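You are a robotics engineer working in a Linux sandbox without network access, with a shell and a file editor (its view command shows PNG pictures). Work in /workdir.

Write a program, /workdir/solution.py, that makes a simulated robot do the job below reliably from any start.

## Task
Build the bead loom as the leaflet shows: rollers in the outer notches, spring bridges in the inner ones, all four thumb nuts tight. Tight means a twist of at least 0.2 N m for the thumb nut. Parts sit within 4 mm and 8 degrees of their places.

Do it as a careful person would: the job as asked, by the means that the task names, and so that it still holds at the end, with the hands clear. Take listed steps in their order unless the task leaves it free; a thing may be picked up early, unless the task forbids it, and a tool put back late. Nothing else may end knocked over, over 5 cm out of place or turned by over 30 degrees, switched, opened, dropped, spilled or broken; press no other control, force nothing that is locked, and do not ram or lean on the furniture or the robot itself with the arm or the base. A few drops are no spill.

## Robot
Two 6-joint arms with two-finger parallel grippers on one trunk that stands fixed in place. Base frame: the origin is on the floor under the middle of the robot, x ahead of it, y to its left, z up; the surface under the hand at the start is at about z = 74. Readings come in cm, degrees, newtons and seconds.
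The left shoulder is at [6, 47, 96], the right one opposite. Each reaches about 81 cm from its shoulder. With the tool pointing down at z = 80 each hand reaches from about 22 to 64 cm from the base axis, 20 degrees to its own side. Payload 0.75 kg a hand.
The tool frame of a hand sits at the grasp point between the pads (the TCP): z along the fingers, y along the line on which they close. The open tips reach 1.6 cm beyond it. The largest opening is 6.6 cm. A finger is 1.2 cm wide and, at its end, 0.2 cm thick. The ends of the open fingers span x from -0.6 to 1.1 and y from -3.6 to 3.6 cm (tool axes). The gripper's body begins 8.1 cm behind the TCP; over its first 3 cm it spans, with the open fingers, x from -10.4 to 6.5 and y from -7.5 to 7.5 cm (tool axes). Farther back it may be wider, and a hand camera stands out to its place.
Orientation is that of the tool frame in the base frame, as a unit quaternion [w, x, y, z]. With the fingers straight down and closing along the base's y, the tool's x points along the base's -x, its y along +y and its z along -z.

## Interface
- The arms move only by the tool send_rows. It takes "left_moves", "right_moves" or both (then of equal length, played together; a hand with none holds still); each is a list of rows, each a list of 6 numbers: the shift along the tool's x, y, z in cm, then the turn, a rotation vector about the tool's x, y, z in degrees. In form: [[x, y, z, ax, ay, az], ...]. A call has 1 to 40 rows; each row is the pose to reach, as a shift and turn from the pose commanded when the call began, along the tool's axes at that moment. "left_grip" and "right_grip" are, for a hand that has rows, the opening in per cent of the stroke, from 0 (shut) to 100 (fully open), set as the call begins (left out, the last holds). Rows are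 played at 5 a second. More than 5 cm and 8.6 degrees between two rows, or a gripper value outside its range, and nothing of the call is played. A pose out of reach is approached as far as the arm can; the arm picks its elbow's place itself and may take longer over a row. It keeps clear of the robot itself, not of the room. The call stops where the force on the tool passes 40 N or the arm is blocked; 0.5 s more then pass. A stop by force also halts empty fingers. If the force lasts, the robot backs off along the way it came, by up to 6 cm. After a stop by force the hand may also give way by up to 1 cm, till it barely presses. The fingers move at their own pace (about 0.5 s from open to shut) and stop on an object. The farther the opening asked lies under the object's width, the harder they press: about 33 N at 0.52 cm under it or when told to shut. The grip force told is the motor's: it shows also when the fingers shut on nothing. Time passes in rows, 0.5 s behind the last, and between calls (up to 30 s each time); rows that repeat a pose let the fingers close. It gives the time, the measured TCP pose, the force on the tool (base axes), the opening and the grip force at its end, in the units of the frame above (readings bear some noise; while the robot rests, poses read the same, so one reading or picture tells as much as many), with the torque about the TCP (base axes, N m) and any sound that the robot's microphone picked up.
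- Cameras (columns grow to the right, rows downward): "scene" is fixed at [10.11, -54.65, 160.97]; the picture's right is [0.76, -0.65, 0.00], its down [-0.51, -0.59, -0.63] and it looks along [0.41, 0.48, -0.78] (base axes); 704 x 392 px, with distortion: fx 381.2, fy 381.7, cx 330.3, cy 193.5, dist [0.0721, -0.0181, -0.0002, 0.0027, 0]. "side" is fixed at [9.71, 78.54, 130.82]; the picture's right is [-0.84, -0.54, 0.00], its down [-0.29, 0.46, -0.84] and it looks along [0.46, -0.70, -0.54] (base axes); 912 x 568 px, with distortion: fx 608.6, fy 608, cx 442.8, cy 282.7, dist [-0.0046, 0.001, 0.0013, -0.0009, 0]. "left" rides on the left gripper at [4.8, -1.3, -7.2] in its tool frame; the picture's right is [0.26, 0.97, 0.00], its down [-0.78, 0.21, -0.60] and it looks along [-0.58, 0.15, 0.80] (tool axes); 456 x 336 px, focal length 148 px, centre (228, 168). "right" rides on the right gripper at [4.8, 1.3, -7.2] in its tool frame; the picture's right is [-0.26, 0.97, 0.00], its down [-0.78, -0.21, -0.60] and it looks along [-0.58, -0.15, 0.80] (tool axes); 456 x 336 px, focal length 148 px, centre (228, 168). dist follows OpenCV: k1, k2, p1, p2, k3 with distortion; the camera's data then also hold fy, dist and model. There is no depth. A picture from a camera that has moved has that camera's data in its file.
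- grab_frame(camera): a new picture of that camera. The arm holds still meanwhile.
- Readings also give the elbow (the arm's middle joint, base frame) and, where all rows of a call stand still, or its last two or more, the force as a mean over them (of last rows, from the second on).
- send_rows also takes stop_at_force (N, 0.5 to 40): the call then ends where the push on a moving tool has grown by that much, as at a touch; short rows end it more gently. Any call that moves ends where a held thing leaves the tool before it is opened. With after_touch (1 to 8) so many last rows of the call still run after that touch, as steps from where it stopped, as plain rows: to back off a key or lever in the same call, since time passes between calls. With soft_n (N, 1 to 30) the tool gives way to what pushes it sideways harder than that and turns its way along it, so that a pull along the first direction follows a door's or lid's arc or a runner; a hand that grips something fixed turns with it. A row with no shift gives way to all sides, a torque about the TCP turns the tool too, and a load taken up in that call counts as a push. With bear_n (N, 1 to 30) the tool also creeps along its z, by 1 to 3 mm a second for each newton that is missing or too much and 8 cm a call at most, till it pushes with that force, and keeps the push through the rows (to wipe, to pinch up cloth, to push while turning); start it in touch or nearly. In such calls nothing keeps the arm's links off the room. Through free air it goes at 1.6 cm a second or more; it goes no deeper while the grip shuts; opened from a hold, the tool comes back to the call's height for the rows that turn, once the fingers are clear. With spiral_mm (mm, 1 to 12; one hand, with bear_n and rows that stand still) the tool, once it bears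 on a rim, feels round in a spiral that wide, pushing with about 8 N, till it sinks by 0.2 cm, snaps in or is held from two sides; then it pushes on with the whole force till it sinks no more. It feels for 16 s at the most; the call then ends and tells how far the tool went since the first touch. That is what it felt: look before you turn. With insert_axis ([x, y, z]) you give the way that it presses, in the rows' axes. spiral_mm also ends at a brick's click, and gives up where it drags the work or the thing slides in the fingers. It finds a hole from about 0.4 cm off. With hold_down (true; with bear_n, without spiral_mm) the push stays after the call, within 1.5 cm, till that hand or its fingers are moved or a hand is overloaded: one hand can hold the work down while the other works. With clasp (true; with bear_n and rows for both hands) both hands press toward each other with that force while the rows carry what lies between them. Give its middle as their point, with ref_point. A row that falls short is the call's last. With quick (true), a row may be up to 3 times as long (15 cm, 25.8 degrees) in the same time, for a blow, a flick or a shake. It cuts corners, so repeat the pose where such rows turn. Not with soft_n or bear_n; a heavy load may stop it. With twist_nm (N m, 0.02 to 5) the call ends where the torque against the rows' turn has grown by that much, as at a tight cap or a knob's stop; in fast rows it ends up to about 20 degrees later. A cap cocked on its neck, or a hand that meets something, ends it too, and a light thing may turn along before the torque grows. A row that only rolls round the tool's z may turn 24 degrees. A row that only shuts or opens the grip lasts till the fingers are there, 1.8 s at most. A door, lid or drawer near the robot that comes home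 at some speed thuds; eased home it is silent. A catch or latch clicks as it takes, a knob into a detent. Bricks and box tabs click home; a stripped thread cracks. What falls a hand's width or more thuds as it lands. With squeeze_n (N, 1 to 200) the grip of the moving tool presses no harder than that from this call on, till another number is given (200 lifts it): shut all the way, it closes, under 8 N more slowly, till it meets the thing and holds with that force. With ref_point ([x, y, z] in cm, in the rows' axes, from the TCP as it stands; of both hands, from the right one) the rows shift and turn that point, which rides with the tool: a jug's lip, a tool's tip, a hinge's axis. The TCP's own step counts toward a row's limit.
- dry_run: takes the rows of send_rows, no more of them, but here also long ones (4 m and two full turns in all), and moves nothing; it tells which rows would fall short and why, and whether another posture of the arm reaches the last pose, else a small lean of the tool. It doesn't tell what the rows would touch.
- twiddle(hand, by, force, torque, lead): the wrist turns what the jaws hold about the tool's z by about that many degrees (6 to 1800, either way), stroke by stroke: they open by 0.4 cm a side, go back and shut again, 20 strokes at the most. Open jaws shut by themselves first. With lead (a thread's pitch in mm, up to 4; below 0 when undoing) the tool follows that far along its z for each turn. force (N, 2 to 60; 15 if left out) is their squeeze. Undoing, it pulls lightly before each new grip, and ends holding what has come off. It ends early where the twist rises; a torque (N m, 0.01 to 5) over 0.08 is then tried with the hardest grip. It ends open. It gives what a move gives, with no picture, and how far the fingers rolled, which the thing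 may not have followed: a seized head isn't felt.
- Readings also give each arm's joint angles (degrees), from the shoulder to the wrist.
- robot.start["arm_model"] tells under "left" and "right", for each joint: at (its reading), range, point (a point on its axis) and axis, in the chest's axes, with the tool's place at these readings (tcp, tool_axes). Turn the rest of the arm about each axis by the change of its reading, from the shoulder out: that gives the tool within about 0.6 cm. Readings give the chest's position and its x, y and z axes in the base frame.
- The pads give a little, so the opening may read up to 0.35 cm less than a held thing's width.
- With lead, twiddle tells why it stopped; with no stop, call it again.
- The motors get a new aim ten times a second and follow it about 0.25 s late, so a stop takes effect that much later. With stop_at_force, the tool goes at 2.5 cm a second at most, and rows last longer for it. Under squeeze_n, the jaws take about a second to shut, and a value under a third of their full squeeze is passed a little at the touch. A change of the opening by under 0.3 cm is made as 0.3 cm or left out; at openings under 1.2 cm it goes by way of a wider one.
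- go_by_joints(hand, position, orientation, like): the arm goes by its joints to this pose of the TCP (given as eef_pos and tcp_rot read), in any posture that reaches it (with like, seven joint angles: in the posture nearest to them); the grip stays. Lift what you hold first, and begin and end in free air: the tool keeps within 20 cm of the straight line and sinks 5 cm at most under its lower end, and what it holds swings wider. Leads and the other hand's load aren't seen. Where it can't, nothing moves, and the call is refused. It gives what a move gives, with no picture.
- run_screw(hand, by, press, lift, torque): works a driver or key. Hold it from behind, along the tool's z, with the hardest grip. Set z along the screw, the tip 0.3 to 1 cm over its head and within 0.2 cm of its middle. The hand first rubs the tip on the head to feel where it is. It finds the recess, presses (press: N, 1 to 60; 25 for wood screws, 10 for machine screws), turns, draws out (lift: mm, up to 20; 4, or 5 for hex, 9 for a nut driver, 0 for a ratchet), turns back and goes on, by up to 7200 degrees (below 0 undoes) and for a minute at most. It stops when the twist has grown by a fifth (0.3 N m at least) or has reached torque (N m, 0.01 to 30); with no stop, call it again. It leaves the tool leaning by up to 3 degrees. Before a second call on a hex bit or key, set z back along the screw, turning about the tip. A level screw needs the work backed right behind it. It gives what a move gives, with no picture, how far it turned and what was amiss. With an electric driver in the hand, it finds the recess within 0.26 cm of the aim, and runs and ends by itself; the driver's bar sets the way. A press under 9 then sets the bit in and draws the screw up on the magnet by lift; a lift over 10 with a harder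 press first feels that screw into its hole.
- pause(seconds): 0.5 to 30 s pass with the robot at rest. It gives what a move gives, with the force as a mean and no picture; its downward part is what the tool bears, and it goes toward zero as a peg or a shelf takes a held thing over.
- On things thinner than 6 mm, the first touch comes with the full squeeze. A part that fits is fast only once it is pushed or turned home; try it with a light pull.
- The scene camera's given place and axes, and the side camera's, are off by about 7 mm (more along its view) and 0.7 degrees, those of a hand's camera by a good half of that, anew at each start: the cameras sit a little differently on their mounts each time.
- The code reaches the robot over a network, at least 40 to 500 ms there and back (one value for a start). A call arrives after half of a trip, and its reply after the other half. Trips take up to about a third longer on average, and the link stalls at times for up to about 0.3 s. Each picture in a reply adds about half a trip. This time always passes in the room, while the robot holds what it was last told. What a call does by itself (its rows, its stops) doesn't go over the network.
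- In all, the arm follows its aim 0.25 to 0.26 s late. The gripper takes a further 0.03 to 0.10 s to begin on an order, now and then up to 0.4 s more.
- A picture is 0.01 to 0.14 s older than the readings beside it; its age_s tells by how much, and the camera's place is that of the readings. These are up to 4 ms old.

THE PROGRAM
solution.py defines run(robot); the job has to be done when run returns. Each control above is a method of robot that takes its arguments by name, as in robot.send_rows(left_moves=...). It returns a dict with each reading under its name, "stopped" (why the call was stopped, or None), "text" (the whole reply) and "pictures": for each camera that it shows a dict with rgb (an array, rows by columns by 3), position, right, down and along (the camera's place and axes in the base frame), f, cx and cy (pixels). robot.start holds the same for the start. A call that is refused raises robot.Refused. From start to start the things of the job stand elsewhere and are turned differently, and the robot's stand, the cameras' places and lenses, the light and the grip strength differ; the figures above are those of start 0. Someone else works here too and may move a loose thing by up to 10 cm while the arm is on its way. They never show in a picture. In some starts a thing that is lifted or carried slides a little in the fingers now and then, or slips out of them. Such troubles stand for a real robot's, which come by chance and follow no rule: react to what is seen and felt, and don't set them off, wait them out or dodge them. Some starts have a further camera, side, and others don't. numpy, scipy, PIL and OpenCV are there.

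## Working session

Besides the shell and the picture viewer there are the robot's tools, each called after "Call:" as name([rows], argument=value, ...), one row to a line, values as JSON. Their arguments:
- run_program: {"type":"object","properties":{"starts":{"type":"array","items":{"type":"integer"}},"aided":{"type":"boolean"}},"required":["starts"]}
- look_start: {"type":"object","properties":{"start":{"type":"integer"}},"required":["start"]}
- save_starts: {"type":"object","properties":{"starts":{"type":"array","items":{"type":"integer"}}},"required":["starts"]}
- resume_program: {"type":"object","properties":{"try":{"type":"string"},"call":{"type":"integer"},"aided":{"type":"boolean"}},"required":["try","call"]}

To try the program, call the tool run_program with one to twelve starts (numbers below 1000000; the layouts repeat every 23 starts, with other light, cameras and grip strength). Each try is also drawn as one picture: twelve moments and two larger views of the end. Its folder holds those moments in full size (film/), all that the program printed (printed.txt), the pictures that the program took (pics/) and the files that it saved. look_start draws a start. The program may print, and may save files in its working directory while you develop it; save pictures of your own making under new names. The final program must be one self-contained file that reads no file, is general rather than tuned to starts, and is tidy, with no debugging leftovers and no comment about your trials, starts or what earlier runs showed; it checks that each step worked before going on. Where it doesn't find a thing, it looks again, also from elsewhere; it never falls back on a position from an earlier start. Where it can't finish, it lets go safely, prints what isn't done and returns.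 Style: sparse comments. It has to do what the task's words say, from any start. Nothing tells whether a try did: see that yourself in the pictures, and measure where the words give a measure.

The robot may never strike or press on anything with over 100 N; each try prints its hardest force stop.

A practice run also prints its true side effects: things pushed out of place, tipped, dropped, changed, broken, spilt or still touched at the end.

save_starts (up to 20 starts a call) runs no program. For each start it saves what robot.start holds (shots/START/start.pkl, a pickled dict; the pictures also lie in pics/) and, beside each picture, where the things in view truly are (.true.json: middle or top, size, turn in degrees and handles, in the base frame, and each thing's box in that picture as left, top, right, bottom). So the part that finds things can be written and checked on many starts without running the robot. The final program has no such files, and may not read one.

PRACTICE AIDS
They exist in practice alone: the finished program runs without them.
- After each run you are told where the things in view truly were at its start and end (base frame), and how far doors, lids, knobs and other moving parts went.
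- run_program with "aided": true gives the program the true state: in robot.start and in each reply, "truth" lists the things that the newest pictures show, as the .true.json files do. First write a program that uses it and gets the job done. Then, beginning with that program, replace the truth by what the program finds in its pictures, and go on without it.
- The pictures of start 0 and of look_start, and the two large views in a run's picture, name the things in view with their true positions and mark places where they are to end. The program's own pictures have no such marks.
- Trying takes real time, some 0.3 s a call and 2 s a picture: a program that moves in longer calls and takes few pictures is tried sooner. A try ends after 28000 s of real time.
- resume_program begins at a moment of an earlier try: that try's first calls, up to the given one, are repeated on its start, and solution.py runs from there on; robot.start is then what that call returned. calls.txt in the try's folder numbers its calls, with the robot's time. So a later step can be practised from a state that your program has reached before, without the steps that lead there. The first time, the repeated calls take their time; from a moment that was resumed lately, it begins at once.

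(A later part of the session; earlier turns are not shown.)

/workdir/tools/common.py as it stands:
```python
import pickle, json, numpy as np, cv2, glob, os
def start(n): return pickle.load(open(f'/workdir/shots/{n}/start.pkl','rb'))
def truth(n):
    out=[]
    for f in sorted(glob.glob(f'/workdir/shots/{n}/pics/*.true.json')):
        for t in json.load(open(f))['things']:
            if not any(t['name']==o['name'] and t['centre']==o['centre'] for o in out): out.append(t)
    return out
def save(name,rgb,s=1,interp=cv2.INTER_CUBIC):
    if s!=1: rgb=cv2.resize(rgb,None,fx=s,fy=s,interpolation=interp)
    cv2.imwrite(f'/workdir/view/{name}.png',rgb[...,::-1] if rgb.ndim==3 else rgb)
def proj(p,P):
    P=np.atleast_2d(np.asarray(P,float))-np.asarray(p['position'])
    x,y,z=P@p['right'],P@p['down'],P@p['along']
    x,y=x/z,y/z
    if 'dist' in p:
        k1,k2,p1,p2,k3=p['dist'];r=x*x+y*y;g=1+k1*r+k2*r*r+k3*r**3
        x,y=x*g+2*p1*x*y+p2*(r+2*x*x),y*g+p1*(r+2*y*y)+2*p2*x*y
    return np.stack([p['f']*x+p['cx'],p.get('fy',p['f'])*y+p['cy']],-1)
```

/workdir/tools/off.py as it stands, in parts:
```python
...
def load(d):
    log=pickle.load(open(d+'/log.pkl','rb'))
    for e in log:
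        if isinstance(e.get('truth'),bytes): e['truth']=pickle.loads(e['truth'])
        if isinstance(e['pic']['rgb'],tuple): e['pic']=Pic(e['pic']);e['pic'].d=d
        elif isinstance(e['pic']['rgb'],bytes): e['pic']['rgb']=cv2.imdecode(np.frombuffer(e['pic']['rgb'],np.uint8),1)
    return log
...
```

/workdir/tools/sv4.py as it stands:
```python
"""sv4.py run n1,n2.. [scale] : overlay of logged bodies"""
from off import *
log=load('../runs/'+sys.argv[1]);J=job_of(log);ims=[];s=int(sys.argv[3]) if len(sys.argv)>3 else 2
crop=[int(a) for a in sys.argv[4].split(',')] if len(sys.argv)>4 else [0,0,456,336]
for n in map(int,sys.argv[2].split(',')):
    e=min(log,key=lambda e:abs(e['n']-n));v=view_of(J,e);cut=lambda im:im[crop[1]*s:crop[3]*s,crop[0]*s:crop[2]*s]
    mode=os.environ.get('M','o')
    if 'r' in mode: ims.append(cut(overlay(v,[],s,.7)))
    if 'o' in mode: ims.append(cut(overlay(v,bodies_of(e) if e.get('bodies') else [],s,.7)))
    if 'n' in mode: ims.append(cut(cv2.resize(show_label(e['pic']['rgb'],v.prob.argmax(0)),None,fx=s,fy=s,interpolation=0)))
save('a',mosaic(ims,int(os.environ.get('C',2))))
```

```bash
cd /workdir && grep -nE "^\[(6[0-4][0-9]) " runs/016_start56/dev.txt | cut -c1-330; sed -n '615,648p' runs/016_start56/calls.txt | cut -c1-220; ls runs/016_start56 runs/016_start56/film
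```

```text
195:[610 1050s]   > send_rows {'twist_nm': 0.15} | stopped in row 24 (right hand): the torque grew by the amount asked; the commanded pose is now the measured one
196:[629 1076s]    seen nut [ 0.   -0.01 -0.01 -0.28  0.32 -0.  ] 0.93 [44. 58.]
197:[629 1076s] NUT [-10.   -4.8] True [0.05, 0.06, 0.02, 0.03, -0.0, 0.02, 0.06, 0.06, 0.11, 0.2, 0.28, 0.31, 0.34, 0.28] base moved [-1.47 -0.55 -6.45] truth (array([0.03, 9.69, 0.63]), 15.0, 0)
198:[629 1076s] checkpoint
199:[642 1095s]    base False [0. 0.] support 2 59
200:[642 1095s] NUT [-10.    4.8] False [0.02] base moved [ 0.17 -0.09  0.28] truth (array([-0.01, -0.17, -0.01]), -40.0, 0)
201:[642 1095s] TROUBLE the base is not where it was
615 1057.4 s send_rows
616 1058.3 s send_rows
617 1059.4 s send_rows
618 1061.0 s send_rows
619 1062.7 s send_rows
620 1064.4 s send_rows
621 1066.1 s send_rows
622 1067.8 s send_rows
623 1069.5 s send_rows
624 1071.1 s send_rows
625 1072.8 s send_rows
626 1073.8 s send_rows
627 1075.0 s send_rows
628 1076.1 s send_rows
629 1076.2 s grab_frame
630 1078.3 s send_rows
631 1079.5 s send_rows
632 1079.6 s grab_frame
633 1081.0 s send_rows
634 1081.9 s send_rows
635 1082.1 s grab_frame
636 1083.4 s send_rows
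637 1084.3 s send_rows
638 1085.3 s send_rows
639 1090.8 s send_rows
640 1091.9 s send_rows
641 1095.4 s send_rows
642 1095.5 s grab_frame
643 1097.0 s send_rows
644 1098.1 s send_rows
645 1099.1 s send_rows
646 1107.0 s send_rows
647 1108.0 s send_rows
648 1108.2 s grab_frame
runs/016_start56:
calls.txt
check.pkl
dev.txt
film
film.png
log.pkl
pics
pics0.bin
pics1.bin
pics2.bin
printed.txt
solution.py

runs/016_start56/film:
00_0s.png
01_54s.png
02_116s.png
03_197s.png
04_298s.png
05_471s.png
06_650s.png
07_938s.png
08_1097s.png
09_1358s.png
10_1587s.png
11_1917s.png
```

```bash
cd /workdir && cat tools/lib.py tools/tr.py tools/st.py | head -120
```

```text
import os; os.environ.setdefault('OPENBLAS_NUM_THREADS','1')
import sys,time
from common import *
for f in sorted(glob.glob('/workdir/src/[a-g]_*.py')): exec(compile(open(f).read(),f,'exec'))
np.set_printoptions(precision=2,suppress=True,linewidth=200)
View.prob=property(lambda v:v.levels.astype('f')/255)
from scipy.spatial import ConvexHull
SHAPES['leaflet']=Shape([block((0, 0.2), 21.0, (0, 29.8))], step=1.0)
KIND={'loom base':'base','loom cheek':'cheek','warp roller':'roller','spring bridge':'bridge','clamp bar':'bar','thumb nut':'nut'}
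def finger_pieces(o):
    out=[]
    def sec(z,a,b,s,t=None):
        L=1.6-z;t=min(.16+.42*L,2.3) if t is None else t
        return [[x,s*(o/2+y),z] for x in(a,b) for y in(.096*L,t)]
    for s in SIGNS:
        for pc in[[(1.6,-.146,.828),(-.3,-.817,1.216)],[(-.3,-.817,.22),(-5.2,-2.55,-1.55),(-5.7,-2.4,-1.7)],[(-.3,.22,1.216),(-4.,1.03,1.97)],[(-4.,1.03,1.97),(-4.3,1.07,2.15),(-5.0,1.9,3.1),(-5.7,1.8,3.1)],[(-5.55,-1.8,1.8),(-9,-1.8,1.8)]]:
            out.append(np.array(sum([sec(z,a,b,s) for z,a,b in pc],[])))
    return out
UV=np.stack(np.meshgrid(np.arange(456.),np.arange(336.)),-1)
def finger_depth(M,o,f=148.1):
    D=(np.concatenate([(UV-[228,168])/f,np.ones((336,456,1))],-1).reshape(-1,3)@M[:3,:3].T).astype('f');e=M[:3,3];best=np.full(len(D),np.inf,'f');lo=100*456
    for V in finger_pieces(o):
        eq=np.unique(ConvexHull(V).equations.round(5),axis=0).astype('f');den=D[lo:]@eq[:,:3].T;num=-(eq[:,:3]@e+eq[:,3]).astype('f');den[abs(den)<1e-7]=1e-7;t=num/den
        t0=np.where(den<0,t,0).max(1);t1=np.where(den>0,t,np.inf).min(1);best[lo:]=np.where(t0<t1,np.minimum(best[lo:],t0),best[lo:])
    return best.reshape(336,456)
def overlay(v,bodies,s=3,gamma=1):
    im=cv2.resize((255*(v.rgb/255)**gamma).astype(np.uint8),None,fx=s,fy=s,interpolation=cv2.INTER_CUBIC)
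    for b in bodies:
        P,u,n,l,rim=v.edges(b,bodies);c=v.clear[u[:,1].astype(int),u[:,0].astype(int)]>.5
        for (x,y),r in zip(((u+.5)*s-.5)[c],rim[c]): cv2.circle(im,(int(round(x)),int(round(y))),0 if s<3 else 1,(0,255,0) if r else (0,255,255),-1)
    return im
def render(v,bodies):
    depth=np.full((336,456),np.inf);idx=np.full((336,456),-1);eye=v.camera()[:3,3]
    for i,b in enumerate(bodies):
        T=b.pose(v);u,z=v.project(apply(T,list(itertools.product(*zip(b.shape.low,b.shape.high)))))
        if z.max()<1: continue
        x0,y0=np.clip(u.min(0)-2,0,[456,336]).astype(int);x1,y1=np.clip(u.max(0)+3,0,[456,336]).astype(int)
        if z.min()<1: x0,y0,x1,y1=0,0,456,336
        if x1<=x0 or y1<=y0: continue
        t=b.shape.hit(apply(inv(T),eye),v.rays(UV[y0:y1,x0:x1].reshape(-1,2))@T[:3,:3]).reshape(y1-y0,x1-x0);m=t<depth[y0:y1,x0:x1]
        depth[y0:y1,x0:x1][m]=t[m];idx[y0:y1,x0:x1][m]=i
    return idx,depth
def mosaic(ims,n):
    ims=list(ims);ims+=[np.zeros_like(ims[0])]*(-len(ims)%n);return np.vstack([np.hstack(ims[i:i+n]) for i in range(0,len(ims),n)])
def finger_masks(M,o,f=148.1):
    """depth of the exact lower finger, mask of the rough whole"""
    def one(pcs):
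        D=(np.concatenate([(UV-[228,168])/f,np.ones((336,456,1))],-1).reshape(-1,3)@M[:3,:3].T).astype('f');e=M[:3,3];best=np.full(len(D),np.inf,'f');lo=90*456
        for V in pcs:
            eq=np.unique(ConvexHull(V).equations.round(5),axis=0).astype('f');den=D[lo:]@eq[:,:3].T;num=-(eq[:,:3]@e+eq[:,3]).astype('f');den[abs(den)<1e-7]=1e-7;t=num/den
            t0=np.where(den<0,t,0).max(1);t1=np.where(den>0,t,np.inf).min(1);best[lo:]=np.where(t0<t1,np.minimum(best[lo:],t0),best[lo:])
        return best.reshape(336,456)
    P=finger_pieces(o);a=one([P[0],P[2],P[5],P[7]]);return a,one([P[i] for i in(1,3,4,6,8,9)])
_fm={}
PAL=np.array([[0,0,0],[120,90,40],[40,60,200],[255,255,255],[255,160,0],[200,0,0],[0,220,0],[0,220,220],[255,0,255],[255,255,0],[110,110,110]]+[[60,0,80]]*245,np.uint8)
def make_label(v,bodies,doubt=()):
    idx,depth=render(v,bodies);rgb=cv2.GaussianBlur(v.rgb.astype('f'),(0,0),1.2)
    lab=np.array([CLASS[b.kind] for b in bodies]+[0],np.uint8)[idx]
    mats=[b for b in bodies if b.kind=='mat'];front=min(m.T[0,3] for m in mats)-11.8-12;by=np.mean([m.T[1,3] for m in mats])
    D=v.rays(UV);e=v.camera()[:3,3];t=(74-e[2])/np.minimum(D[...,2],-1e-3);P=e+t[...,None]*D
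    key=(v.arm.mount.tobytes(),round(v.opening*20))
    if key not in _fm:
        if len(_fm)>40:_fm.clear()
        _fm[key]=finger_masks(v.arm.mount,v.opening)
    fa,fb=_fm[key];rough=np.isfinite(fb).astype(np.uint8);wide=cv2.dilate(rough,np.ones((19,19)))>0;core=cv2.erode(rough,np.ones((13,13)))>0
    on=(P[...,0]>front+2)&(P[...,0]<front+62)&(abs(P[...,1]-by)<62);s=(rgb[...,0]-rgb[...,2])/(rgb[...,0]+rgb[...,2]+20)
    m=on&(idx<0)&~wide&~np.isfinite(fa)&(P[...,0]<front+38)&(abs(P[...,1]-by)<40);med=np.median(s[m]) if m.sum()>300 else .33
    free=idx<0;lab[free]=255;lab[free&(s<.42*med)]=0;lab[free&on&(s>.66*med)]=1;lab[free&(P[...,0]<front-3)]=0
    for p,r in doubt:
        u,z=v.project(np.array([p]));dist=np.linalg.norm(np.cross(unit(D),p-e),axis=-1);lab[(dist<r)&(D@(p-e)>0)]=255
    tip=fa<depth+.15;dark=np.median(rgb[core|tip].reshape(-1,3).max(1))
    big=np.isin(lab,(2,3,4))&(rgb.max(2)<dark*1.15)&(s<.35*med)&(lab!=2);lab[cv2.erode(big.astype(np.uint8),np.ones((3,3)))>0]=255
    grey=(s<.45*med)&(rgb.max(2)<dark*1.5+8);near=~(depth<cv2.erode(np.minimum(fb,99).astype('f'),np.ones((19,19)))-.3)
    lab[wide&near&(grey|(rough>0))]=255;lab[near&(core&(rgb.max(2)<dark*2.2+15)|(rough>0)&grey)]=10;lab[tip]=10
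    return lab
def show_label(rgb,lab):
    c=PAL[lab];out=(rgb*.55+c*.45).astype(np.uint8);return out
"""tr.py run a b kind: truth of the held/last part relative to the base and cheeks"""
from off import *
log=load('../runs/'+sys.argv[1])
for e in log:
    if int(sys.argv[2])<=e['n']<=int(sys.argv[3]) and e.get('truth'):
        B=e['bodies'][0][1];tr=e['truth'];b=[t for t in tr if t['name']=='loom base'][0];tip=e['tool'][:3,3];t=min([t for t in tr if KIND[t['name']]==sys.argv[4]],key=lambda t:np.linalg.norm(tip-t['centre']))
        ch=sorted([c for c in tr if c['name']=='loom cheek'],key=lambda c:np.linalg.norm(np.subtract(c['centre'],t['centre'])))[:2];rel=lambda c:B[:3,:3].T@(np.subtract(c['centre'],b['centre']))+[0,0,4.45]
        bel=[apply(inv(B),Body(k,T).centre()) for k,T,s in e['bodies'] if s=='held']
        print(e['n'],rel(t),'tilt',t['tilt'],'h %.1f'%np.diff(t['foot_top_z'])[0],'yaw',(t['yaw']-b['yaw']+45)%90-45,'cheeks',*[rel(c)[:2] for c in ch],'believed',*bel)
"""st.py run a b: joint readings at the logged pictures"""
from off import *
log=pickle.load(open('../runs/'+sys.argv[1]+'/log.pkl','rb'));J=job_of(log)
for e in log:
    if int(sys.argv[2])<=e['n']<=int(sys.argv[3]):
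        c=e['cam'];s=e['state'];a=J.arms[c=='right'];print(e['n'],c,s['clock'],s[c+'_eef_pos'],'q',s[c+'_joint angles'],'mine',a.joints(reading_of(s,c)).round(),'F',s[c+'_wrist_force'])
```

```bash
cd /workdir/tools && cat > tb.py <<'E'
"""tb.py run a b: truth of base + nuts at pictures"""
from off import *
log=load('../runs/'+sys.argv[1])
for e in log:
    if int(sys.argv[2])<=e['n']<=int(sys.argv[3]) and e.get('truth'):
        tr=e['truth'];b=[t for t in tr if t['name']=='loom base']
        c=e['cam'];s=e['state']
        print(e['n'],c,s[c+'_eef_pos'],s[c+'_opening'],'F',s[c+'_wrist_force'],[(t['centre'],t['yaw'],t['tilt']) for t in b],[(t['centre'],t['tilt']) for t in tr if t['name']==(sys.argv[4] if len(sys.argv)>4 else 'thumb nut')])
E
python3 tb.py 016_start56 595 650; M=ro C=4 python3 sv4.py 016_start56 629,632,635,642 1
```

```text
600 right [40.28, -9.16, 84.1] 3.49 F [4.2, 5.5, -1.4] [([36.2, 1.7, 78.4], -95.0, 0)] [([41.8, 11.2, 82.9], 0), ([32.2, 12.0, 82.9], 0), ([30.6, -7.9, 82.9], 0)]
606 right [39.91, -9.18, 83.98] 3.5 F [0.3, 1.0, -2.1] [([36.1, 1.7, 78.4], -95.0, 0)] [([41.8, 11.2, 82.9], 0), ([32.2, 12.1, 82.9], 0), ([30.4, -7.9, 82.9], 0)]
613 right [39.85, -9.65, 83.84] 3.53 F [-2.4, -2.8, -0.6] [([35.9, 1.6, 78.4], -96.0, 0)] [([41.7, 11.1, 82.9], 0), ([32.2, 12.1, 82.9], 0), ([30.1, -7.8, 82.9], 0)]
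629 right [39.76, -9.47, 86.5] 3.45 F [1.0, 1.2, -2.6] [([35.8, 1.6, 78.4], -96.0, 0)] [([41.7, 11.0, 82.9], 0), ([32.2, 12.0, 82.9], 0), ([29.9, -7.8, 82.9], 0)]
632 right [29.92, -8.65, 86.7] 3.95 F [-1.1, -2.9, 1.0] [([35.8, 1.6, 78.4], -96.0, 0)] [([41.7, 11.0, 82.9], 0), ([32.2, 12.0, 82.9], 0), ([29.9, -7.8, 82.9], 0)]
635 right [29.99, -8.44, 85.41] 3.95 F [-1.0, -2.2, 0.4] [([35.8, 1.6, 78.4], -96.0, 0)] [([41.7, 11.0, 82.9], 0), ([32.2, 12.0, 82.9], 0), ([29.9, -7.8, 82.9], 0)]
642 right [30.73, -9.19, 83.6] 3.46 F [3.7, 2.0, -7.0] [([28.9, 2.5, 78.4], -61.0, 0)] [([28.2, 13.6, 82.9], 0), ([19.8, 8.9, 82.9], 0), ([29.7, -8.5, 82.8], 0)]
648 left [30.39, 39.73, 96.78] 6.6 F [3.1, -0.5, 0.9] [([33.7, -49.8, 88.9], 128.0, 26)] [([35.6, -61.6, 88.0], 26), ([43.4, -56.6, 90.3], 26), ([32.0, -42.0, 97.7], 26)]
650 left [33.95, 23.5, 94.28] 6.6 F [-3.0, 3.3, -0.6] [([33.7, -49.8, 88.9], 128.0, 27)] [([35.6, -61.5, 87.9], 27), ([43.5, -56.5, 90.2], 27), ([32.0, -42.0, 97.7], 27)]
```

View /workdir/view/a.png

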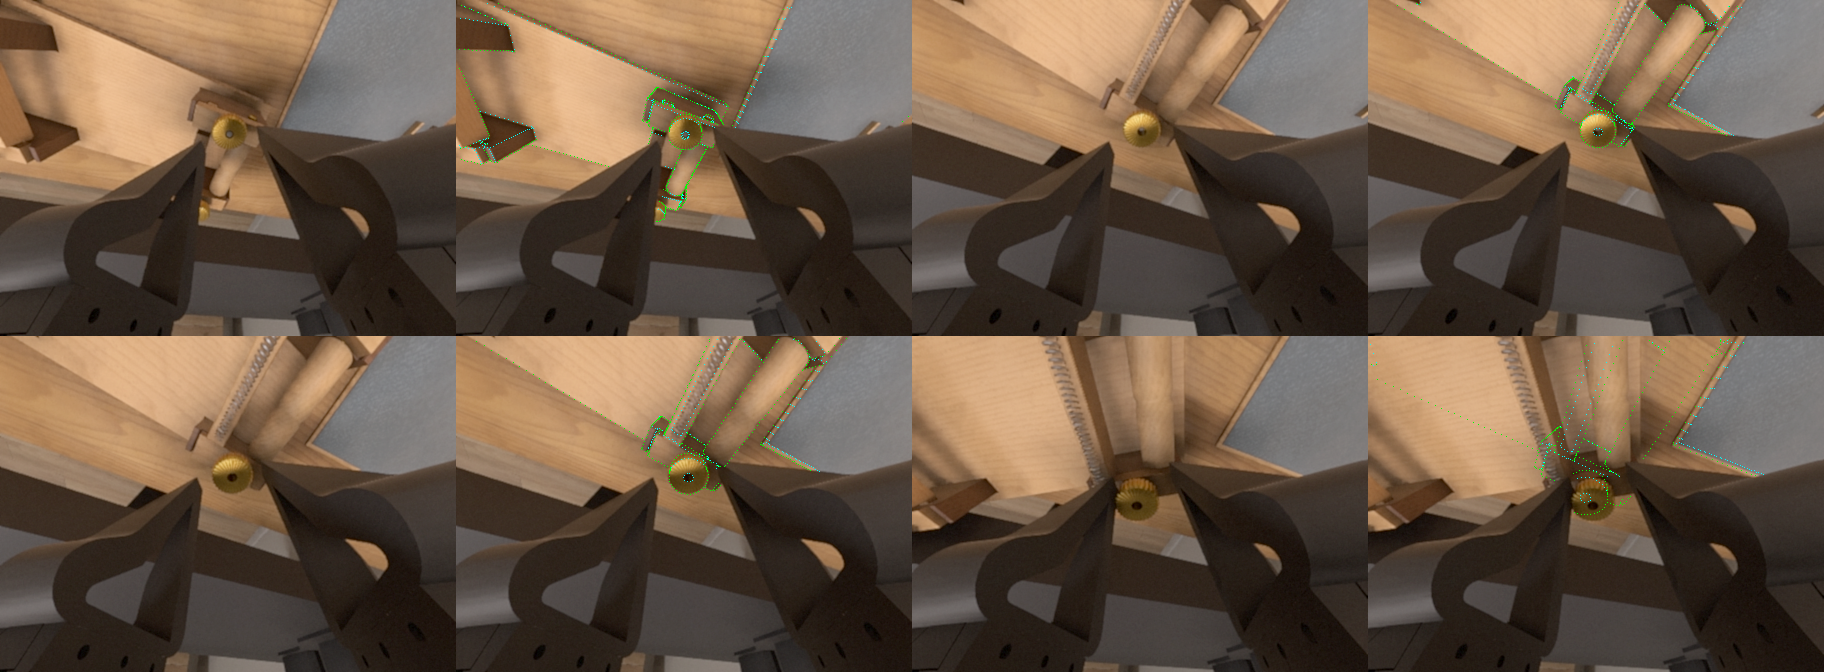

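```bash
cd /workdir/tools && python3 tb.py 016_start56 650 690 | cut -c1-200 | head -20;  M=r C=3 python3 sv4.py 016_start56 642,660,664 2; python3 st.py 016_start56 590 645
```

```text
650 left [33.95, 23.5, 94.28] 6.6 F [-3.0, 3.3, -0.6] [([33.7, -49.8, 88.9], 128.0, 27)] [([35.6, -61.5, 87.9], 27), ([43.5, -56.5, 90.2], 27), ([32.0, -42.0, 97.7], 27)]
652 left [33.64, 49.63, 91.88] 6.6 F [0.2, 0.0, 1.3] [([33.7, -49.8, 88.9], 128.0, 27)] [([35.6, -61.5, 87.9], 27), ([43.5, -56.5, 90.1], 27), ([32.0, -42.0, 97.7], 27)]
654 left [46.05, 41.57, 93.05] 6.6 F [-4.3, 0.5, -0.5] [([33.7, -49.7, 88.9], 129.0, 27)] [([35.7, -61.5, 87.8], 27), ([43.5, -56.4, 90.1], 27), ([32.0, -42.0, 97.7], 27)]
656 left [53.37, 41.38, 93.99] 6.6 F [0.5, 0.0, 1.6] [([33.7, -49.7, 88.8], 129.0, 27)] [([35.7, -61.4, 87.8], 27), ([43.6, -56.3, 90.0], 27), ([32.0, -42.0, 97.7], 27)]
658 left [44.33, 35.56, 92.0] 6.6 F [4.3, -2.1, -0.3] [([33.7, -49.7, 88.8], 129.0, 27)] [([35.8, -61.4, 87.7], 27), ([43.6, -56.3, 89.9], 27), ([32.0, -42.0, 97.7], 27)]
660 left [49.87, 27.46, 95.76] 6.6 F [-4.4, 2.7, -0.6] [([33.7, -49.6, 88.8], 129.0, 27)] [([35.8, -61.3, 87.7], 27), ([43.6, -56.2, 89.9], 27), ([32.0, -42.0, 97.7], 27)]
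662 left [43.9, 14.57, 94.79] 6.6 F [-0.6, 0.9, 0.7] [([33.7, -49.6, 88.8], 129.0, 27)] [([35.9, -61.3, 87.7], 27), ([43.6, -56.2, 89.9], 27), ([32.0, -42.0, 97.7], 27)]
664 left [35.79, 7.44, 95.26] 6.6 F [-2.1, 2.0, 0.6] [([33.7, -49.6, 88.8], 130.0, 27)] [([35.9, -61.3, 87.7], 27), ([43.7, -56.1, 89.9], 27), ([32.0, -42.0, 97.8], 27)]
666 left [33.07, 19.71, 92.98] 6.6 F [3.8, -4.4, 1.0] [([33.1, -48.1, 78.7], 118.0, 3)] [([33.3, -59.3, 82.9], 3), ([41.8, -54.8, 83.4], 3), ([32.5, -37.1, 83.3], 3)]
669 right [29.94, -40.63, 97.88] 6.59 F [4.5, 0.5, 1.4] [([33.1, -48.1, 78.7], 118.0, 3)] [([33.3, -59.3, 82.9], 3), ([41.8, -54.8, 83.4], 3), ([32.5, -37.1, 83.3], 3)]
671 right [33.28, -24.73, 95.3] 6.59 F [-1.2, -0.7, 0.5] [([33.1, -48.1, 78.7], 118.0, 3)] [([33.3, -59.3, 82.9], 3), ([41.8, -54.8, 83.4], 3), ([32.5, -37.1, 83.3], 3)]
673 right [33.21, -49.87, 91.88] 6.59 F [-0.6, 0.2, 0.6] [([33.1, -48.1, 78.7], 118.0, 3)] [([33.3, -59.3, 82.9], 3), ([41.8, -54.8, 83.4], 3), ([32.5, -37.1, 83.3], 3)]
675 right [44.99, -42.38, 93.15] 6.59 F [-3.7, -1.1, -0.1] [([33.1, -48.1, 78.7], 118.0, 3)] [([33.3, -59.3, 82.9], 3), ([41.8, -54.8, 83.4], 3), ([32.5, -37.1, 83.3], 3)]
677 right [52.48, -42.16, 93.81] 6.59 F [-3.6, -0.1, 0.9] [([33.1, -48.1, 78.7], 118.0, 3)] [([33.3, -59.3, 82.9], 3), ([41.8, -54.8, 83.4], 3), ([32.5, -37.1, 83.3], 3)]
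679 right [43.36, -37.08, 92.04] 6.59 F [4.3, 0.0, -1.1] [([33.1, -48.1, 78.7], 118.0, 3)] [([33.3, -59.3, 82.9], 3), ([41.8, -54.8, 83.4], 3), ([32.5, -37.1, 83.3], 3)]
681 right [49.41, -28.76, 96.04] 6.59 F [-4.9, -1.8, -0.7] [([33.1, -48.1, 78.7], 118.0, 3)] [([33.3, -59.3, 82.9], 3), ([41.8, -54.8, 83.4], 3), ([32.5, -37.1, 83.3], 3)]
683 right [43.38, -16.08, 94.72] 6.59 F [-1.1, -1.4, 1.5] [([33.1, -48.1, 78.7], 118.0, 3)] [([33.3, -59.3, 82.9], 3), ([41.8, -54.8, 83.4], 3), ([32.5, -37.1, 83.3], 3)]
685 right [35.53, -9.16, 94.68] 6.59 F [-0.3, -0.2, 0.6] [([33.1, -48.1, 78.7], 118.0, 3)] [([33.3, -59.3, 82.9], 3), ([41.8, -54.8, 83.4], 3), ([32.5, -37.1, 83.3], 3)]
687 right [33.08, -20.93, 93.11] 6.59 F [3.9, 3.5, -0.2] [([33.1, -48.1, 78.7], 118.0, 3)] [([33.3, -59.3, 82.9], 3), ([41.8, -54.8, 83.4], 3), ([32.5, -37.1, 83.3], 3)]
594 right 1015.9 [40.3, -9.05, 84.08] q [47.6, 39.8, 0.0, 72.1, 0.8, 69.4, -161.5] mine [  48.  -39.   61.    1.   69. -162.] F [1.1, 1.6, -2.1]
600 right 1028.7 [40.28, -9.16, 84.1] q [47.7, 39.6, 0.0, 72.5, 0.3, 69.1, -161.7] mine [  48.  -39.   61.    0.   69. -162.] F [4.2, 5.5, -1.4]
606 right 1041.2 [39.91, -9.18, 83.98] q [47.9, 39.3, 0.0, 73.2, 0.6, 69.0, -161.8] mine [  48.  -39.   62.    1.   69. -162.] F [0.3, 1.0, -2.1]
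613 right 1055.2 [39.85, -9.65, 83.84] q [47.8, 38.8, 0.0, 74.4, 0.2, 68.6, -163.2] mine [  48.  -40.   63.    0.   69. -163.] F [-2.4, -2.8, -0.6]
629 right 1076.1 [39.76, -9.47, 86.5] q [47.8, 37.1, 0.0, 72.1, 0.6, 72.8, -161.7] mine [  48.  -42.   61.    1.   73. -162.] F [1.0, 1.2, -2.6]
632 right 1079.5 [29.92, -8.65, 86.7] q [58.0, 26.7, 0.0, 90.0, 0.2, 64.5, -161.8] mine [  58.  -52.   79.    0.   65. -162.] F [-1.1, -2.9, 1.0]
635 right 1081.9 [29.99, -8.44, 85.41] q [58.0, 28.2, 0.0, 90.2, 0.4, 62.9, -162.0] mine [  58.  -50.   79.    0.   63. -162.] F [-1.0, -2.2, 0.4]
642 right 1095.4 [30.73, -9.19, 83.6] q [56.7, 29.6, 0.0, 91.6, 0.1, 60.2, -157.7] mine [  57.  -49.   80.    0.   60. -158.] F [3.7, 2.0, -7.0]
```

View /workdir/view/a.png

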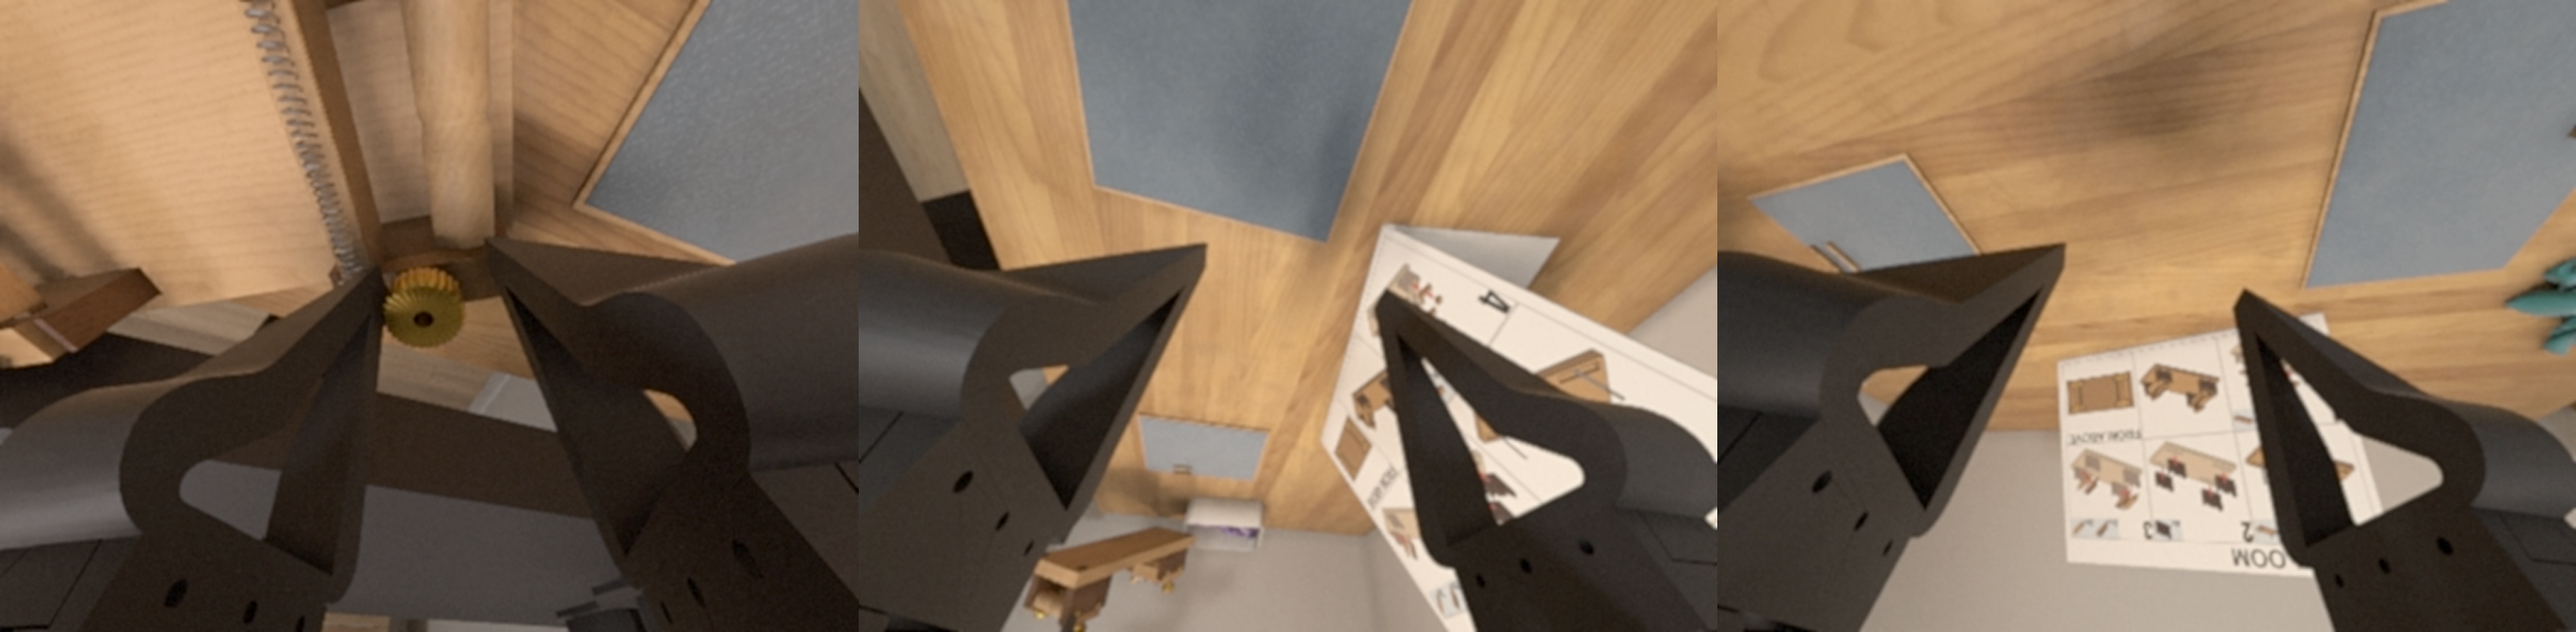

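View /workdir/runs/016_start56/film/08_1097s.png

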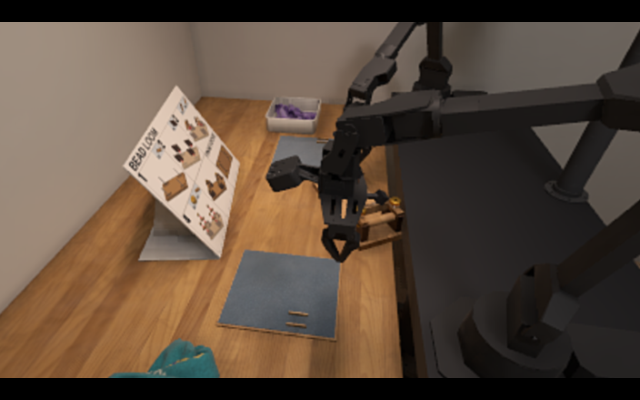

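```bash
cd /workdir && grep -nE "^\[(5[4-8][0-9]) " runs/016_start57/dev.txt | cut -c1-230; cd tools; python3 tb.py 016_start57 555 590 | cut -c1-250; python3 tb.py 016_start57 764 782 | cut -c1-250;python3 tb.py 016_start57 884 896 | cut -c1-250; python3 tb.py 016_start57 1140 1156 | cut -c1-250
```

```text
155:[540 931s]     misfit [-0.17  0.25  2.54  0.3   0.43  0.81] F [-0.9, -2.6, 0.7]
156:[544 936s]     misfit [ 0.24 -0.18  1.38 -0.4  -0.65 -0.25] F [-0.6, -0.1, 8.9]
157:[545 938s]     misfit [ 0.42 -0.32  1.24 -0.67 -1.08 -0.08] F [-0.7, -0.5, 10.4]
158:[546 943s]   > send_rows {'bear_n': 6, 'spiral_mm': 4} | the right tool went since the first touch: [-0.18, -0.25, -0.58] / stopped in row 2 (right hand): it sank and bears again, or is held from two sides; the commanded pose 
159:[547 943s]   held [ 0.13 -0.   -0.15 -0.89 14.85  0.23] support [40. 48.] fill 0.98 open 2.42
160:[547 943s]     misfit [ 0.01  0.01  0.78  8.21 12.59 -0.35] F [-1.0, 0.2, 7.1]
161:[549 946s]   held [ 0.04  0.01 -0.02 -0.02  2.58  0.02] support [39. 46.] fill 0.99 open 2.42
162:[549 946s]     misfit [-0.13  0.07  0.67  1.61  2.21 -0.17] F [1.3, 1.0, 2.3]
163:[553 950s]    seen nut [-0.02 -0.01  0.01  0.03  0.12  0.  ] 0.95 [46. 59.]
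164:[553 950s] SEATED nut [-10.    4.8] truth (array([26.48, -0.29, -8.2 ]), -20.0, 0)
165:[553 950s] checkpoint
166:[557 961s] inspect nut [30.04 21.3  74.69] up [ 0.01 -0.01  1.  ] moved [0.21 0.58] fix [ 0.12 -0.11  0.14 -0.47 -0.16 -0.4 ]
167:[557 961s] take left nut tilt 0 cost 0.0 w 2.54 q [-47. -54. 109.  -0.  34.  43.]
168:[563 968s]   held [ 0.1   0.02  0.09 -0.37  1.55  0.01] support [38. 59.] fill 0.98 open 2.45
169:[565 973s]     misfit [ 0.21  0.05  2.82  0.59 -0.33  0.28] F [-1.1, 0.5, 1.2]
170:[569 978s]     misfit [ 0.08  0.01  0.83  0.08 -0.17  0.03] F [0.4, -1.6, 2.1]
171:[571 980s]     misfit [ 0.02 -0.    0.62 -0.06 -0.08  0.11] F [-2.1, 1.0, 6.1]
172:[575 983s]    seen nut [ 0.03 -0.04 -0.    0.13 -0.06  0.  ] 0.91 [34. 49.]
173:[575 983s] SEATED nut [10.   4.8] truth (array([0.08, 0.02, 0.  ]), 26.0, 0)
174:[575 983s] checkpoint
175:[578 989s] inspect nut [44.36 43.66 75.5 ] up [ 0.01 -0.    1.  ] moved [0.21 0.47] fix [-0.04 -0.24 -0.21 -0.31  0.07 -0.15]
176:[578 989s] take left nut tilt 1 cost 0.0 w 2.54 q [ -5. -51. 101.  -0.  39.  55.]
177:[584 995s]   held [-0.01  0.03  0.27  0.26  1.85 -0.  ] support [43. 62.] fill 1.00 open 2.45
178:[586 1001s]   held [ 0.63 -0.02 -0.16 -1.13 29.43  0.27] support [52. 64.] fill 1.00 open 2.45
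179:[586 1001s]    base False [0. 0.] support 16 120
180:[586 1001s] TROUBLE the base is not where it was
181:[587 1003s] set_down [56.  33.5 74.8] [0. 0. 1.] tilt 31
182:[589 1008s]   held [ 0.1  -0.02  0.27  0.01  9.91 -0.04] support [49. 62.] fill 1.00 open 2.45
183:[589 1008s]    base True [0.21 0.03] support 6 44
557 left [29.77, 23.16, 83.16] 6.55 F [0.8, -1.0, 2.7] [([33.6, 5.9, 78.4], 91.0, 0)] [([28.8, 22.3, 74.7], 0), ([42.8, 45.0, 75.6], 0), ([36.0, -32.0, 74.8], 7)]
563 left [29.49, 23.2, 79.0] 2.45 F [-0.4, -0.6, -3.6] [([33.6, 5.9, 78.4], 91.0, 0)] [([28.8, 22.4, 77.7], 0), ([42.8, 45.0, 75.6], 0), ([36.0, -32.0, 74.8], 7)]
565 left [29.68, 17.06, 86.41] 2.45 F [-1.1, 0.5, 1.2] [([33.6, 5.9, 78.4], 91.0, 0)] [([28.5, 16.0, 85.1], 1), ([42.8, 45.0, 75.6], 0), ([36.0, -32.0, 74.8], 7)]
567 left [29.59, 16.77, 85.43] 2.45 F [0.4, -1.2, 0.9] [([33.6, 5.9, 78.4], 91.0, 0)] [([28.5, 15.7, 84.1], 1), ([42.8, 45.0, 75.6], 0), ([36.0, -32.0, 74.8], 7)]
571 left [29.69, 16.89, 84.2] 2.45 F [-2.1, 1.0, 6.1] [([33.6, 5.9, 78.4], 91.0, 0)] [([28.6, 15.9, 82.9], 0), ([42.8, 45.0, 75.6], 0), ([36.0, -32.0, 74.8], 7)]
575 left [29.74, 16.98, 89.06] 6.55 F [0.3, 0.0, -2.9] [([33.6, 5.9, 78.4], 91.0, 0)] [([28.6, 15.9, 82.9], 0), ([42.8, 45.0, 75.6], 0), ([36.0, -32.0, 74.8], 7)]
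578 left [42.73, 44.99, 83.88] 6.55 F [-0.2, -0.3, 1.7] [([33.6, 5.9, 78.4], 91.0, 0)] [([28.6, 15.9, 82.9], 0), ([42.8, 45.0, 75.6], 0), ([36.0, -32.0, 74.8], 7)]
584 left [42.83, 44.89, 80.01] 2.45 F [-0.5, -1.2, -5.0] [([33.6, 5.9, 78.4], 91.0, 0)] [([28.6, 15.9, 82.9], 0), ([42.7, 45.1, 78.4], 6), ([36.0, -32.0, 74.8], 7)]
586 left [39.66, 17.91, 86.65] 2.45 F [-3.4, 8.1, 0.0] [([31.7, -8.5, 78.4], 61.0, 0)] [([32.3, 2.6, 82.9], 0), ([38.5, 17.4, 84.9], 26), ([40.6, -44.6, 74.8], 8)]
589 left [53.92, 32.63, 79.21] 2.45 F [0.0, -0.1, 1.3] [([31.7, -8.5, 78.4], 61.0, 0)] [([32.3, 2.6, 82.9], 0), ([54.5, 33.6, 77.5], 8), ([40.6, -44.6, 74.8], 8)]
764 right [29.19, -19.75, 87.08] 3.55 F [0.2, 0.2, -2.3] [([30.9, -8.7, 78.4], 58.0, 0)] [([32.1, 2.3, 82.9], 0), ([54.6, 34.9, 75.7], 4), ([29.7, -19.8, 82.3], 0)]
767 right [21.09, -14.68, 87.03] 3.95 F [0.7, 1.6, -2.0] [([30.9, -8.7, 78.4], 58.0, 0)] [([32.1, 2.3, 82.9], 0), ([54.6, 34.9, 75.7], 4), ([29.7, -19.8, 82.3], 0)]
769 right [21.2, -14.74, 85.53] 3.95 F [0.3, 1.2, 2.0] [([30.9, -8.7, 78.4], 58.0, 0)] [([32.1, 2.3, 82.9], 0), ([54.6, 34.9, 75.7], 4), ([29.7, -19.8, 82.3], 0)]
775 right [22.43, -15.68, 83.87] 3.4 F [5.1, -2.1, 2.8] [([28.5, -7.4, 78.5], 64.0, 4)] [([28.4, 3.6, 83.0], 4), ([54.6, 34.9, 75.7], 4), ([28.1, -18.5, 82.4], 4)]
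887 right [27.5, -14.13, 87.03] 3.85 F [0.4, -0.7, -3.3] [([32.6, -4.1, 78.4], 89.0, 0)] [([28.0, 6.0, 82.9], 0), ([54.6, 34.9, 75.7], 4), ([37.3, -14.2, 82.3], 0)]
889 right [27.43, -14.12, 85.8] 3.85 F [1.2, -0.1, 2.0] [([32.6, -4.1, 78.4], 89.0, 0)] [([28.0, 6.0, 82.9], 0), ([54.6, 34.9, 75.7], 4), ([37.3, -14.2, 82.3], 0)]
895 right [27.5, -14.47, 83.91] 3.55 F [0.2, -0.1, 1.8] [([28.6, -3.3, 78.4], 107.0, 0)] [([21.1, 4.8, 82.9], 0), ([54.6, 34.9, 75.7], 4), ([36.1, -11.5, 82.3], 0)]
1141 right [27.38, -14.19, 87.0] 3.45 F [-0.5, -0.8, -1.7] [([32.6, -4.1, 78.4], 90.0, 0)] [([27.8, 5.9, 82.9], 0), ([54.6, 34.9, 75.7], 4), ([37.3, -14.2, 82.3], 0)]
1145 left [54.82, 34.85, 83.07] 6.6 F [-2.5, 0.6, 1.3] [([32.6, -4.1, 78.4], 90.0, 0)] [([27.8, 5.9, 82.9], 0), ([54.6, 34.9, 75.7], 4), ([37.3, -14.2, 82.3], 0)]
1153 left [54.77, 35.12, 79.59] 2.45 F [2.5, -0.3, -4.3] [([32.6, -4.1, 78.4], 90.0, 0)] [([27.8, 5.9, 82.9], 0), ([54.5, 34.9, 78.0], 6), ([37.3, -14.2, 82.3], 0)]
1155 left [38.76, 7.14, 86.64] 2.45 F [-2.6, 5.0, -1.8] [([31.3, -4.8, 78.4], 95.0, 0)] [([25.6, 4.7, 82.9], 0), ([37.9, 6.1, 84.7], 28), ([37.0, -14.3, 82.3], 0)]
```

```bash
cd /workdir/tools; python3 st.py 016_start57 560 590; python3 st.py 016_start57 1140 1160;  python3 st.py 016_start57 1206 1230; sed -n '583,588p;1152,1157p' ../runs/016_start57/calls.txt; ls ../runs/016_start57/film; M=r C=4 python3 sv4.py 016_start57 584,586,1153,1155 1;  grep -nE "^\[(12[0-2][0-9]) " ../runs/016_start57/dev.txt | cut -c1-230; python3 tb.py 016_start57 1206 1230 | cut -c1-250
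```

```text
563 left 967.6 [29.49, 23.2, 79.0] q [47.2, 19.9, 0.0, 120.9, -4.4, 43.2, -46.5] mine [-47. -59. 110.   4.  43.  46.] F [-0.4, -0.6, -3.6]
565 left 972.6 [29.68, 17.06, 86.41] q [53.6, 17.0, 0.0, 106.7, -4.3, 60.1, 5.1] mine [-54. -62.  95.   4.  60.  -5.] F [-1.1, 0.5, 1.2]
567 left 974.9 [29.59, 16.77, 85.43] q [54.2, 18.2, 0.0, 107.1, -4.8, 58.2, 5.6] mine [-54. -61.  96.   5.  58.  -6.] F [0.4, -1.2, 0.9]
571 left 979.6 [29.69, 16.89, 84.2] q [53.8, 19.3, 0.0, 108.1, -4.6, 55.8, 5.2] mine [-54. -59.  97.   5.  56.  -5.] F [-2.1, 1.0, 6.1]
575 left 983.4 [29.74, 16.98, 89.06] q [53.6, 13.9, 0.0, 105.5, -4.2, 63.2, 4.5] mine [-54. -65.  94.   4.  63.  -5.] F [0.3, 0.0, -2.9]
578 left 989.2 [42.73, 44.99, 83.88] q [5.2, 17.6, 0.0, 111.8, -4.8, 54.0, -57.7] mine [ -5. -61. 101.   5.  54.  58.] F [-0.2, -0.3, 1.7]
584 left 995.4 [42.83, 44.89, 80.01] q [5.0, 22.8, 0.0, 112.8, -4.2, 48.0, -59.2] mine [ -5. -56. 102.   4.  48.  59.] F [-0.5, -1.2, -5.0]
586 left 1001.0 [39.66, 17.91, 86.65] q [43.4, 26.8, 0.0, 90.1, -6.2, 66.6, -1.8] mine [-43. -52.  79.   6.  67.   2.] F [-3.4, 8.1, 0.0]
589 left 1007.8 [53.92, 32.63, 79.21] q [6.6, 36.6, 0.0, 94.8, 40.0, 42.9, -90.8] mine [ -7. -42.  84. -40.  43.  91.] F [0.0, -0.1, 1.3]
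1141 right 1990.4 [27.38, -14.19, 87.0] q [55.7, 15.5, 0.0, 107.6, 2.8, 56.2, -161.9] mine [  56.  -63.   96.    3.   56. -162.] F [-0.5, -0.8, -1.7]
1145 left 2002.3 [54.82, 34.85, 83.07] q [15.9, 41.7, 0.0, 71.0, -5.1, 72.6, -47.4] mine [-16. -37.  60.   5.  73.  47.] F [-2.5, 0.6, 1.3]
1153 left 2010.5 [54.77, 35.12, 79.59] q [15.3, 43.9, 0.0, 73.9, -4.6, 66.4, -48.9] mine [-15. -35.  63.   4.  66.  49.] F [2.5, -0.3, -4.3]
1155 left 2016.4 [38.76, 7.14, 86.64] q [52.9, 40.2, 0.0, 66.5, -6.1, 76.6, -10.9] mine [-53. -39.  55.   6.  77.  11.] F [-2.6, 5.0, -1.8]
1158 left 2023.7 [51.09, 31.25, 81.65] q [18.3, 53.6, 0.0, 54.5, 2.3, 97.0, 13.7] mine [-18. -25.  43.  -2.  97. -14.] F [1.2, 0.2, -0.8]
1208 left 2116.2 [50.57, 31.82, 83.57] q [20.7, 35.0, 0.0, 82.2, -4.9, 67.7, 1.8] mine [-21. -44.  71.   5.  68.  -2.] F [-5.1, 2.5, 0.7]
1215 left 2124.5 [50.42, 31.69, 79.44] q [20.7, 39.2, 0.0, 83.6, -4.5, 62.6, 2.0] mine [-21. -40.  73.   4.  62.  -2.] F [0.0, 0.3, -4.9]
1217 left 2129.9 [36.71, 7.2, 86.53] q [54.4, 36.2, 0.0, 73.9, -5.6, 71.4, -18.4] mine [-54. -43.  63.   6.  71.  18.] F [-0.1, 1.8, -0.6]
1219 left 2133.6 [34.85, 5.15, 87.75] q [58.7, 58.9, 0.0, 32.2, -8.9, 112.6, -14.1] mine [-59. -20.  21.   9. 112.  14.] F [-3.6, 8.2, -2.5]
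1227 left 2159.0 [35.15, 5.78, 85.94] q [57.9, 53.5, 0.0, 45.3, -8.2, 101.6, -14.6] mine [-58. -25.  34.   8. 102.  15.] F [-3.5, 3.8, 2.1]
1230 left 2165.8 [50.23, 26.74, 80.21] q [24.7, 60.3, 0.0, 44.8, -0.3, 102.7, 7.1] mine [-25. -19.  34.   0. 103.  -7.] F [0.3, -0.8, 0.0]
583 995.4 s send_rows
584 995.5 s grab_frame
585 1001.0 s send_rows
586 1001.0 s grab_frame
587 1002.7 s send_rows
588 1007.8 s send_rows
1152 2010.5 s send_rows
1153 2010.6 s grab_frame
1154 2016.4 s send_rows
1155 2016.5 s grab_frame
1156 2018.9 s send_rows
1157 2023.7 s send_rows
00_0s.png
01_51s.png
02_140s.png
03_250s.png
04_391s.png
05_601s.png
06_834s.png
07_1088s.png
08_1338s.png
09_1661s.png
10_2043s.png
11_2518s.png
241:[1206 2101s] survey 16 base [31.9  -5.41 94.39] stretch 52.6 front 25.0 [[31.3, -4.8, 95.0]] [ 0.5 -0.7  0.3 -4.5 -4.2 -3.2] [-0.3  0.2 -0.1 -2.   0.2  3.1]
242:[1206 2101s]    seen bar [-0.03  0.04 -0.02 -0.12 -0.34 -4.69] 0.34 [32. 66.]
243:[1206 2101s] checkpoint
244:[1208 2116s] inspect nut [51.51 30.38 75.51] up [0.01 0.   1.  ] moved [0.11 0.2 ] fix [-0.04  0.05 -0.21 -0.25 -0.31 -0.08]
245:[1208 2116s] take left nut tilt 0 cost 0.0 w 2.54 q [-20. -38.  74.   0.  53.  -5.]
246:[1215 2124s]   held [-0.02  0.   -0.03  1.01  3.29 -0.06] support [44. 61.] fill 1.00 open 2.5
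247:[1217 2130s]   held [ -0.84   0.02   1.75   0.13 -22.89   0.02] support [19. 49.] fill 0.90 open 2.5
248:[1217 2130s]    base True [1.28 2.59] support 51 127
249:[1217 2130s]     misfit [-0.04 -2.59  1.44 -6.31 21.75 -2.28] F [-0.1, 1.8, -0.6]
250:[1219 2134s]   held [ 0.71 -0.02 -1.36 -0.6   4.96 -0.2 ] support [31. 58.] fill 0.98 open 2.5
251:[1219 2134s]    base True [0.07 0.52] support 42 116
252:[1224 2140s]     misfit [-0.27 -0.26  1.58 -0.54  0.96 -0.17] F [3.0, -5.2, 16.1]
253:[1225 2142s]     misfit [-0.2  -0.28  1.46 -0.53  0.8  -0.16] F [3.7, -3.6, 17.8]
254:[1226 2159s]   > send_rows {'bear_n': 6, 'spiral_mm': 4} | the left tool went since the first touch: [-0.01, 0.32, -0.04]
255:[1227 2159s]   held [ 0.03 -0.01 -0.53 -0.21 -8.85 -0.07] support [35. 55.] fill 0.99 open 2.45
256:[1227 2159s]    base True [0.25 1.06] support 41 126
257:[1227 2159s] TROUBLE the nut has shifted in the fingers
258:[1228 2161s] set_down [50.5 26.  74.8] [0. 0. 1.] tilt 23
1208 left [50.57, 31.82, 83.57] 6.6 F [-5.1, 2.5, 0.7] [([31.3, -4.8, 78.4], 95.0, 0)] [([25.6, 4.7, 82.9], 0), ([50.3, 31.3, 75.7], 1), ([37.0, -14.3, 82.3], 0)]
1215 left [50.42, 31.69, 79.44] 2.5 F [0.0, 0.3, -4.9] [([31.3, -4.8, 78.4], 95.0, 0)] [([25.6, 4.7, 82.9], 0), ([50.1, 31.2, 78.1], 8), ([37.0, -14.3, 82.3], 0)]
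1217 left [36.71, 7.2, 86.53] 2.5 F [-0.1, 1.8, -0.6] [([30.3, -5.5, 78.4], 98.0, 0)] [([24.1, 3.7, 82.9], 0), ([35.8, 6.2, 85.3], 33), ([36.5, -14.7, 82.3], 0)]
1219 left [34.85, 5.15, 87.75] 2.5 F [-3.6, 8.2, -2.5] [([30.3, -5.5, 78.4], 98.0, 0)] [([24.1, 3.7, 82.9], 0), ([33.8, 4.6, 85.8], 36), ([36.5, -14.7, 82.3], 0)]
1227 left [35.15, 5.78, 85.94] 2.45 F [-3.5, 3.8, 2.1] [([30.0, -5.4, 78.4], 100.0, 0)] [([23.6, 3.7, 82.9], 0), ([33.8, 5.2, 84.5], 27), ([36.4, -14.4, 82.3], 0)]
1230 left [50.23, 26.74, 80.21] 2.5 F [0.3, -0.8, 0.0] [([30.0, -5.4, 78.4], 100.0, 0)] [([23.6, 3.7, 82.9], 0), ([49.4, 26.1, 78.7], 15), ([36.4, -14.4, 82.3], 0)]
```

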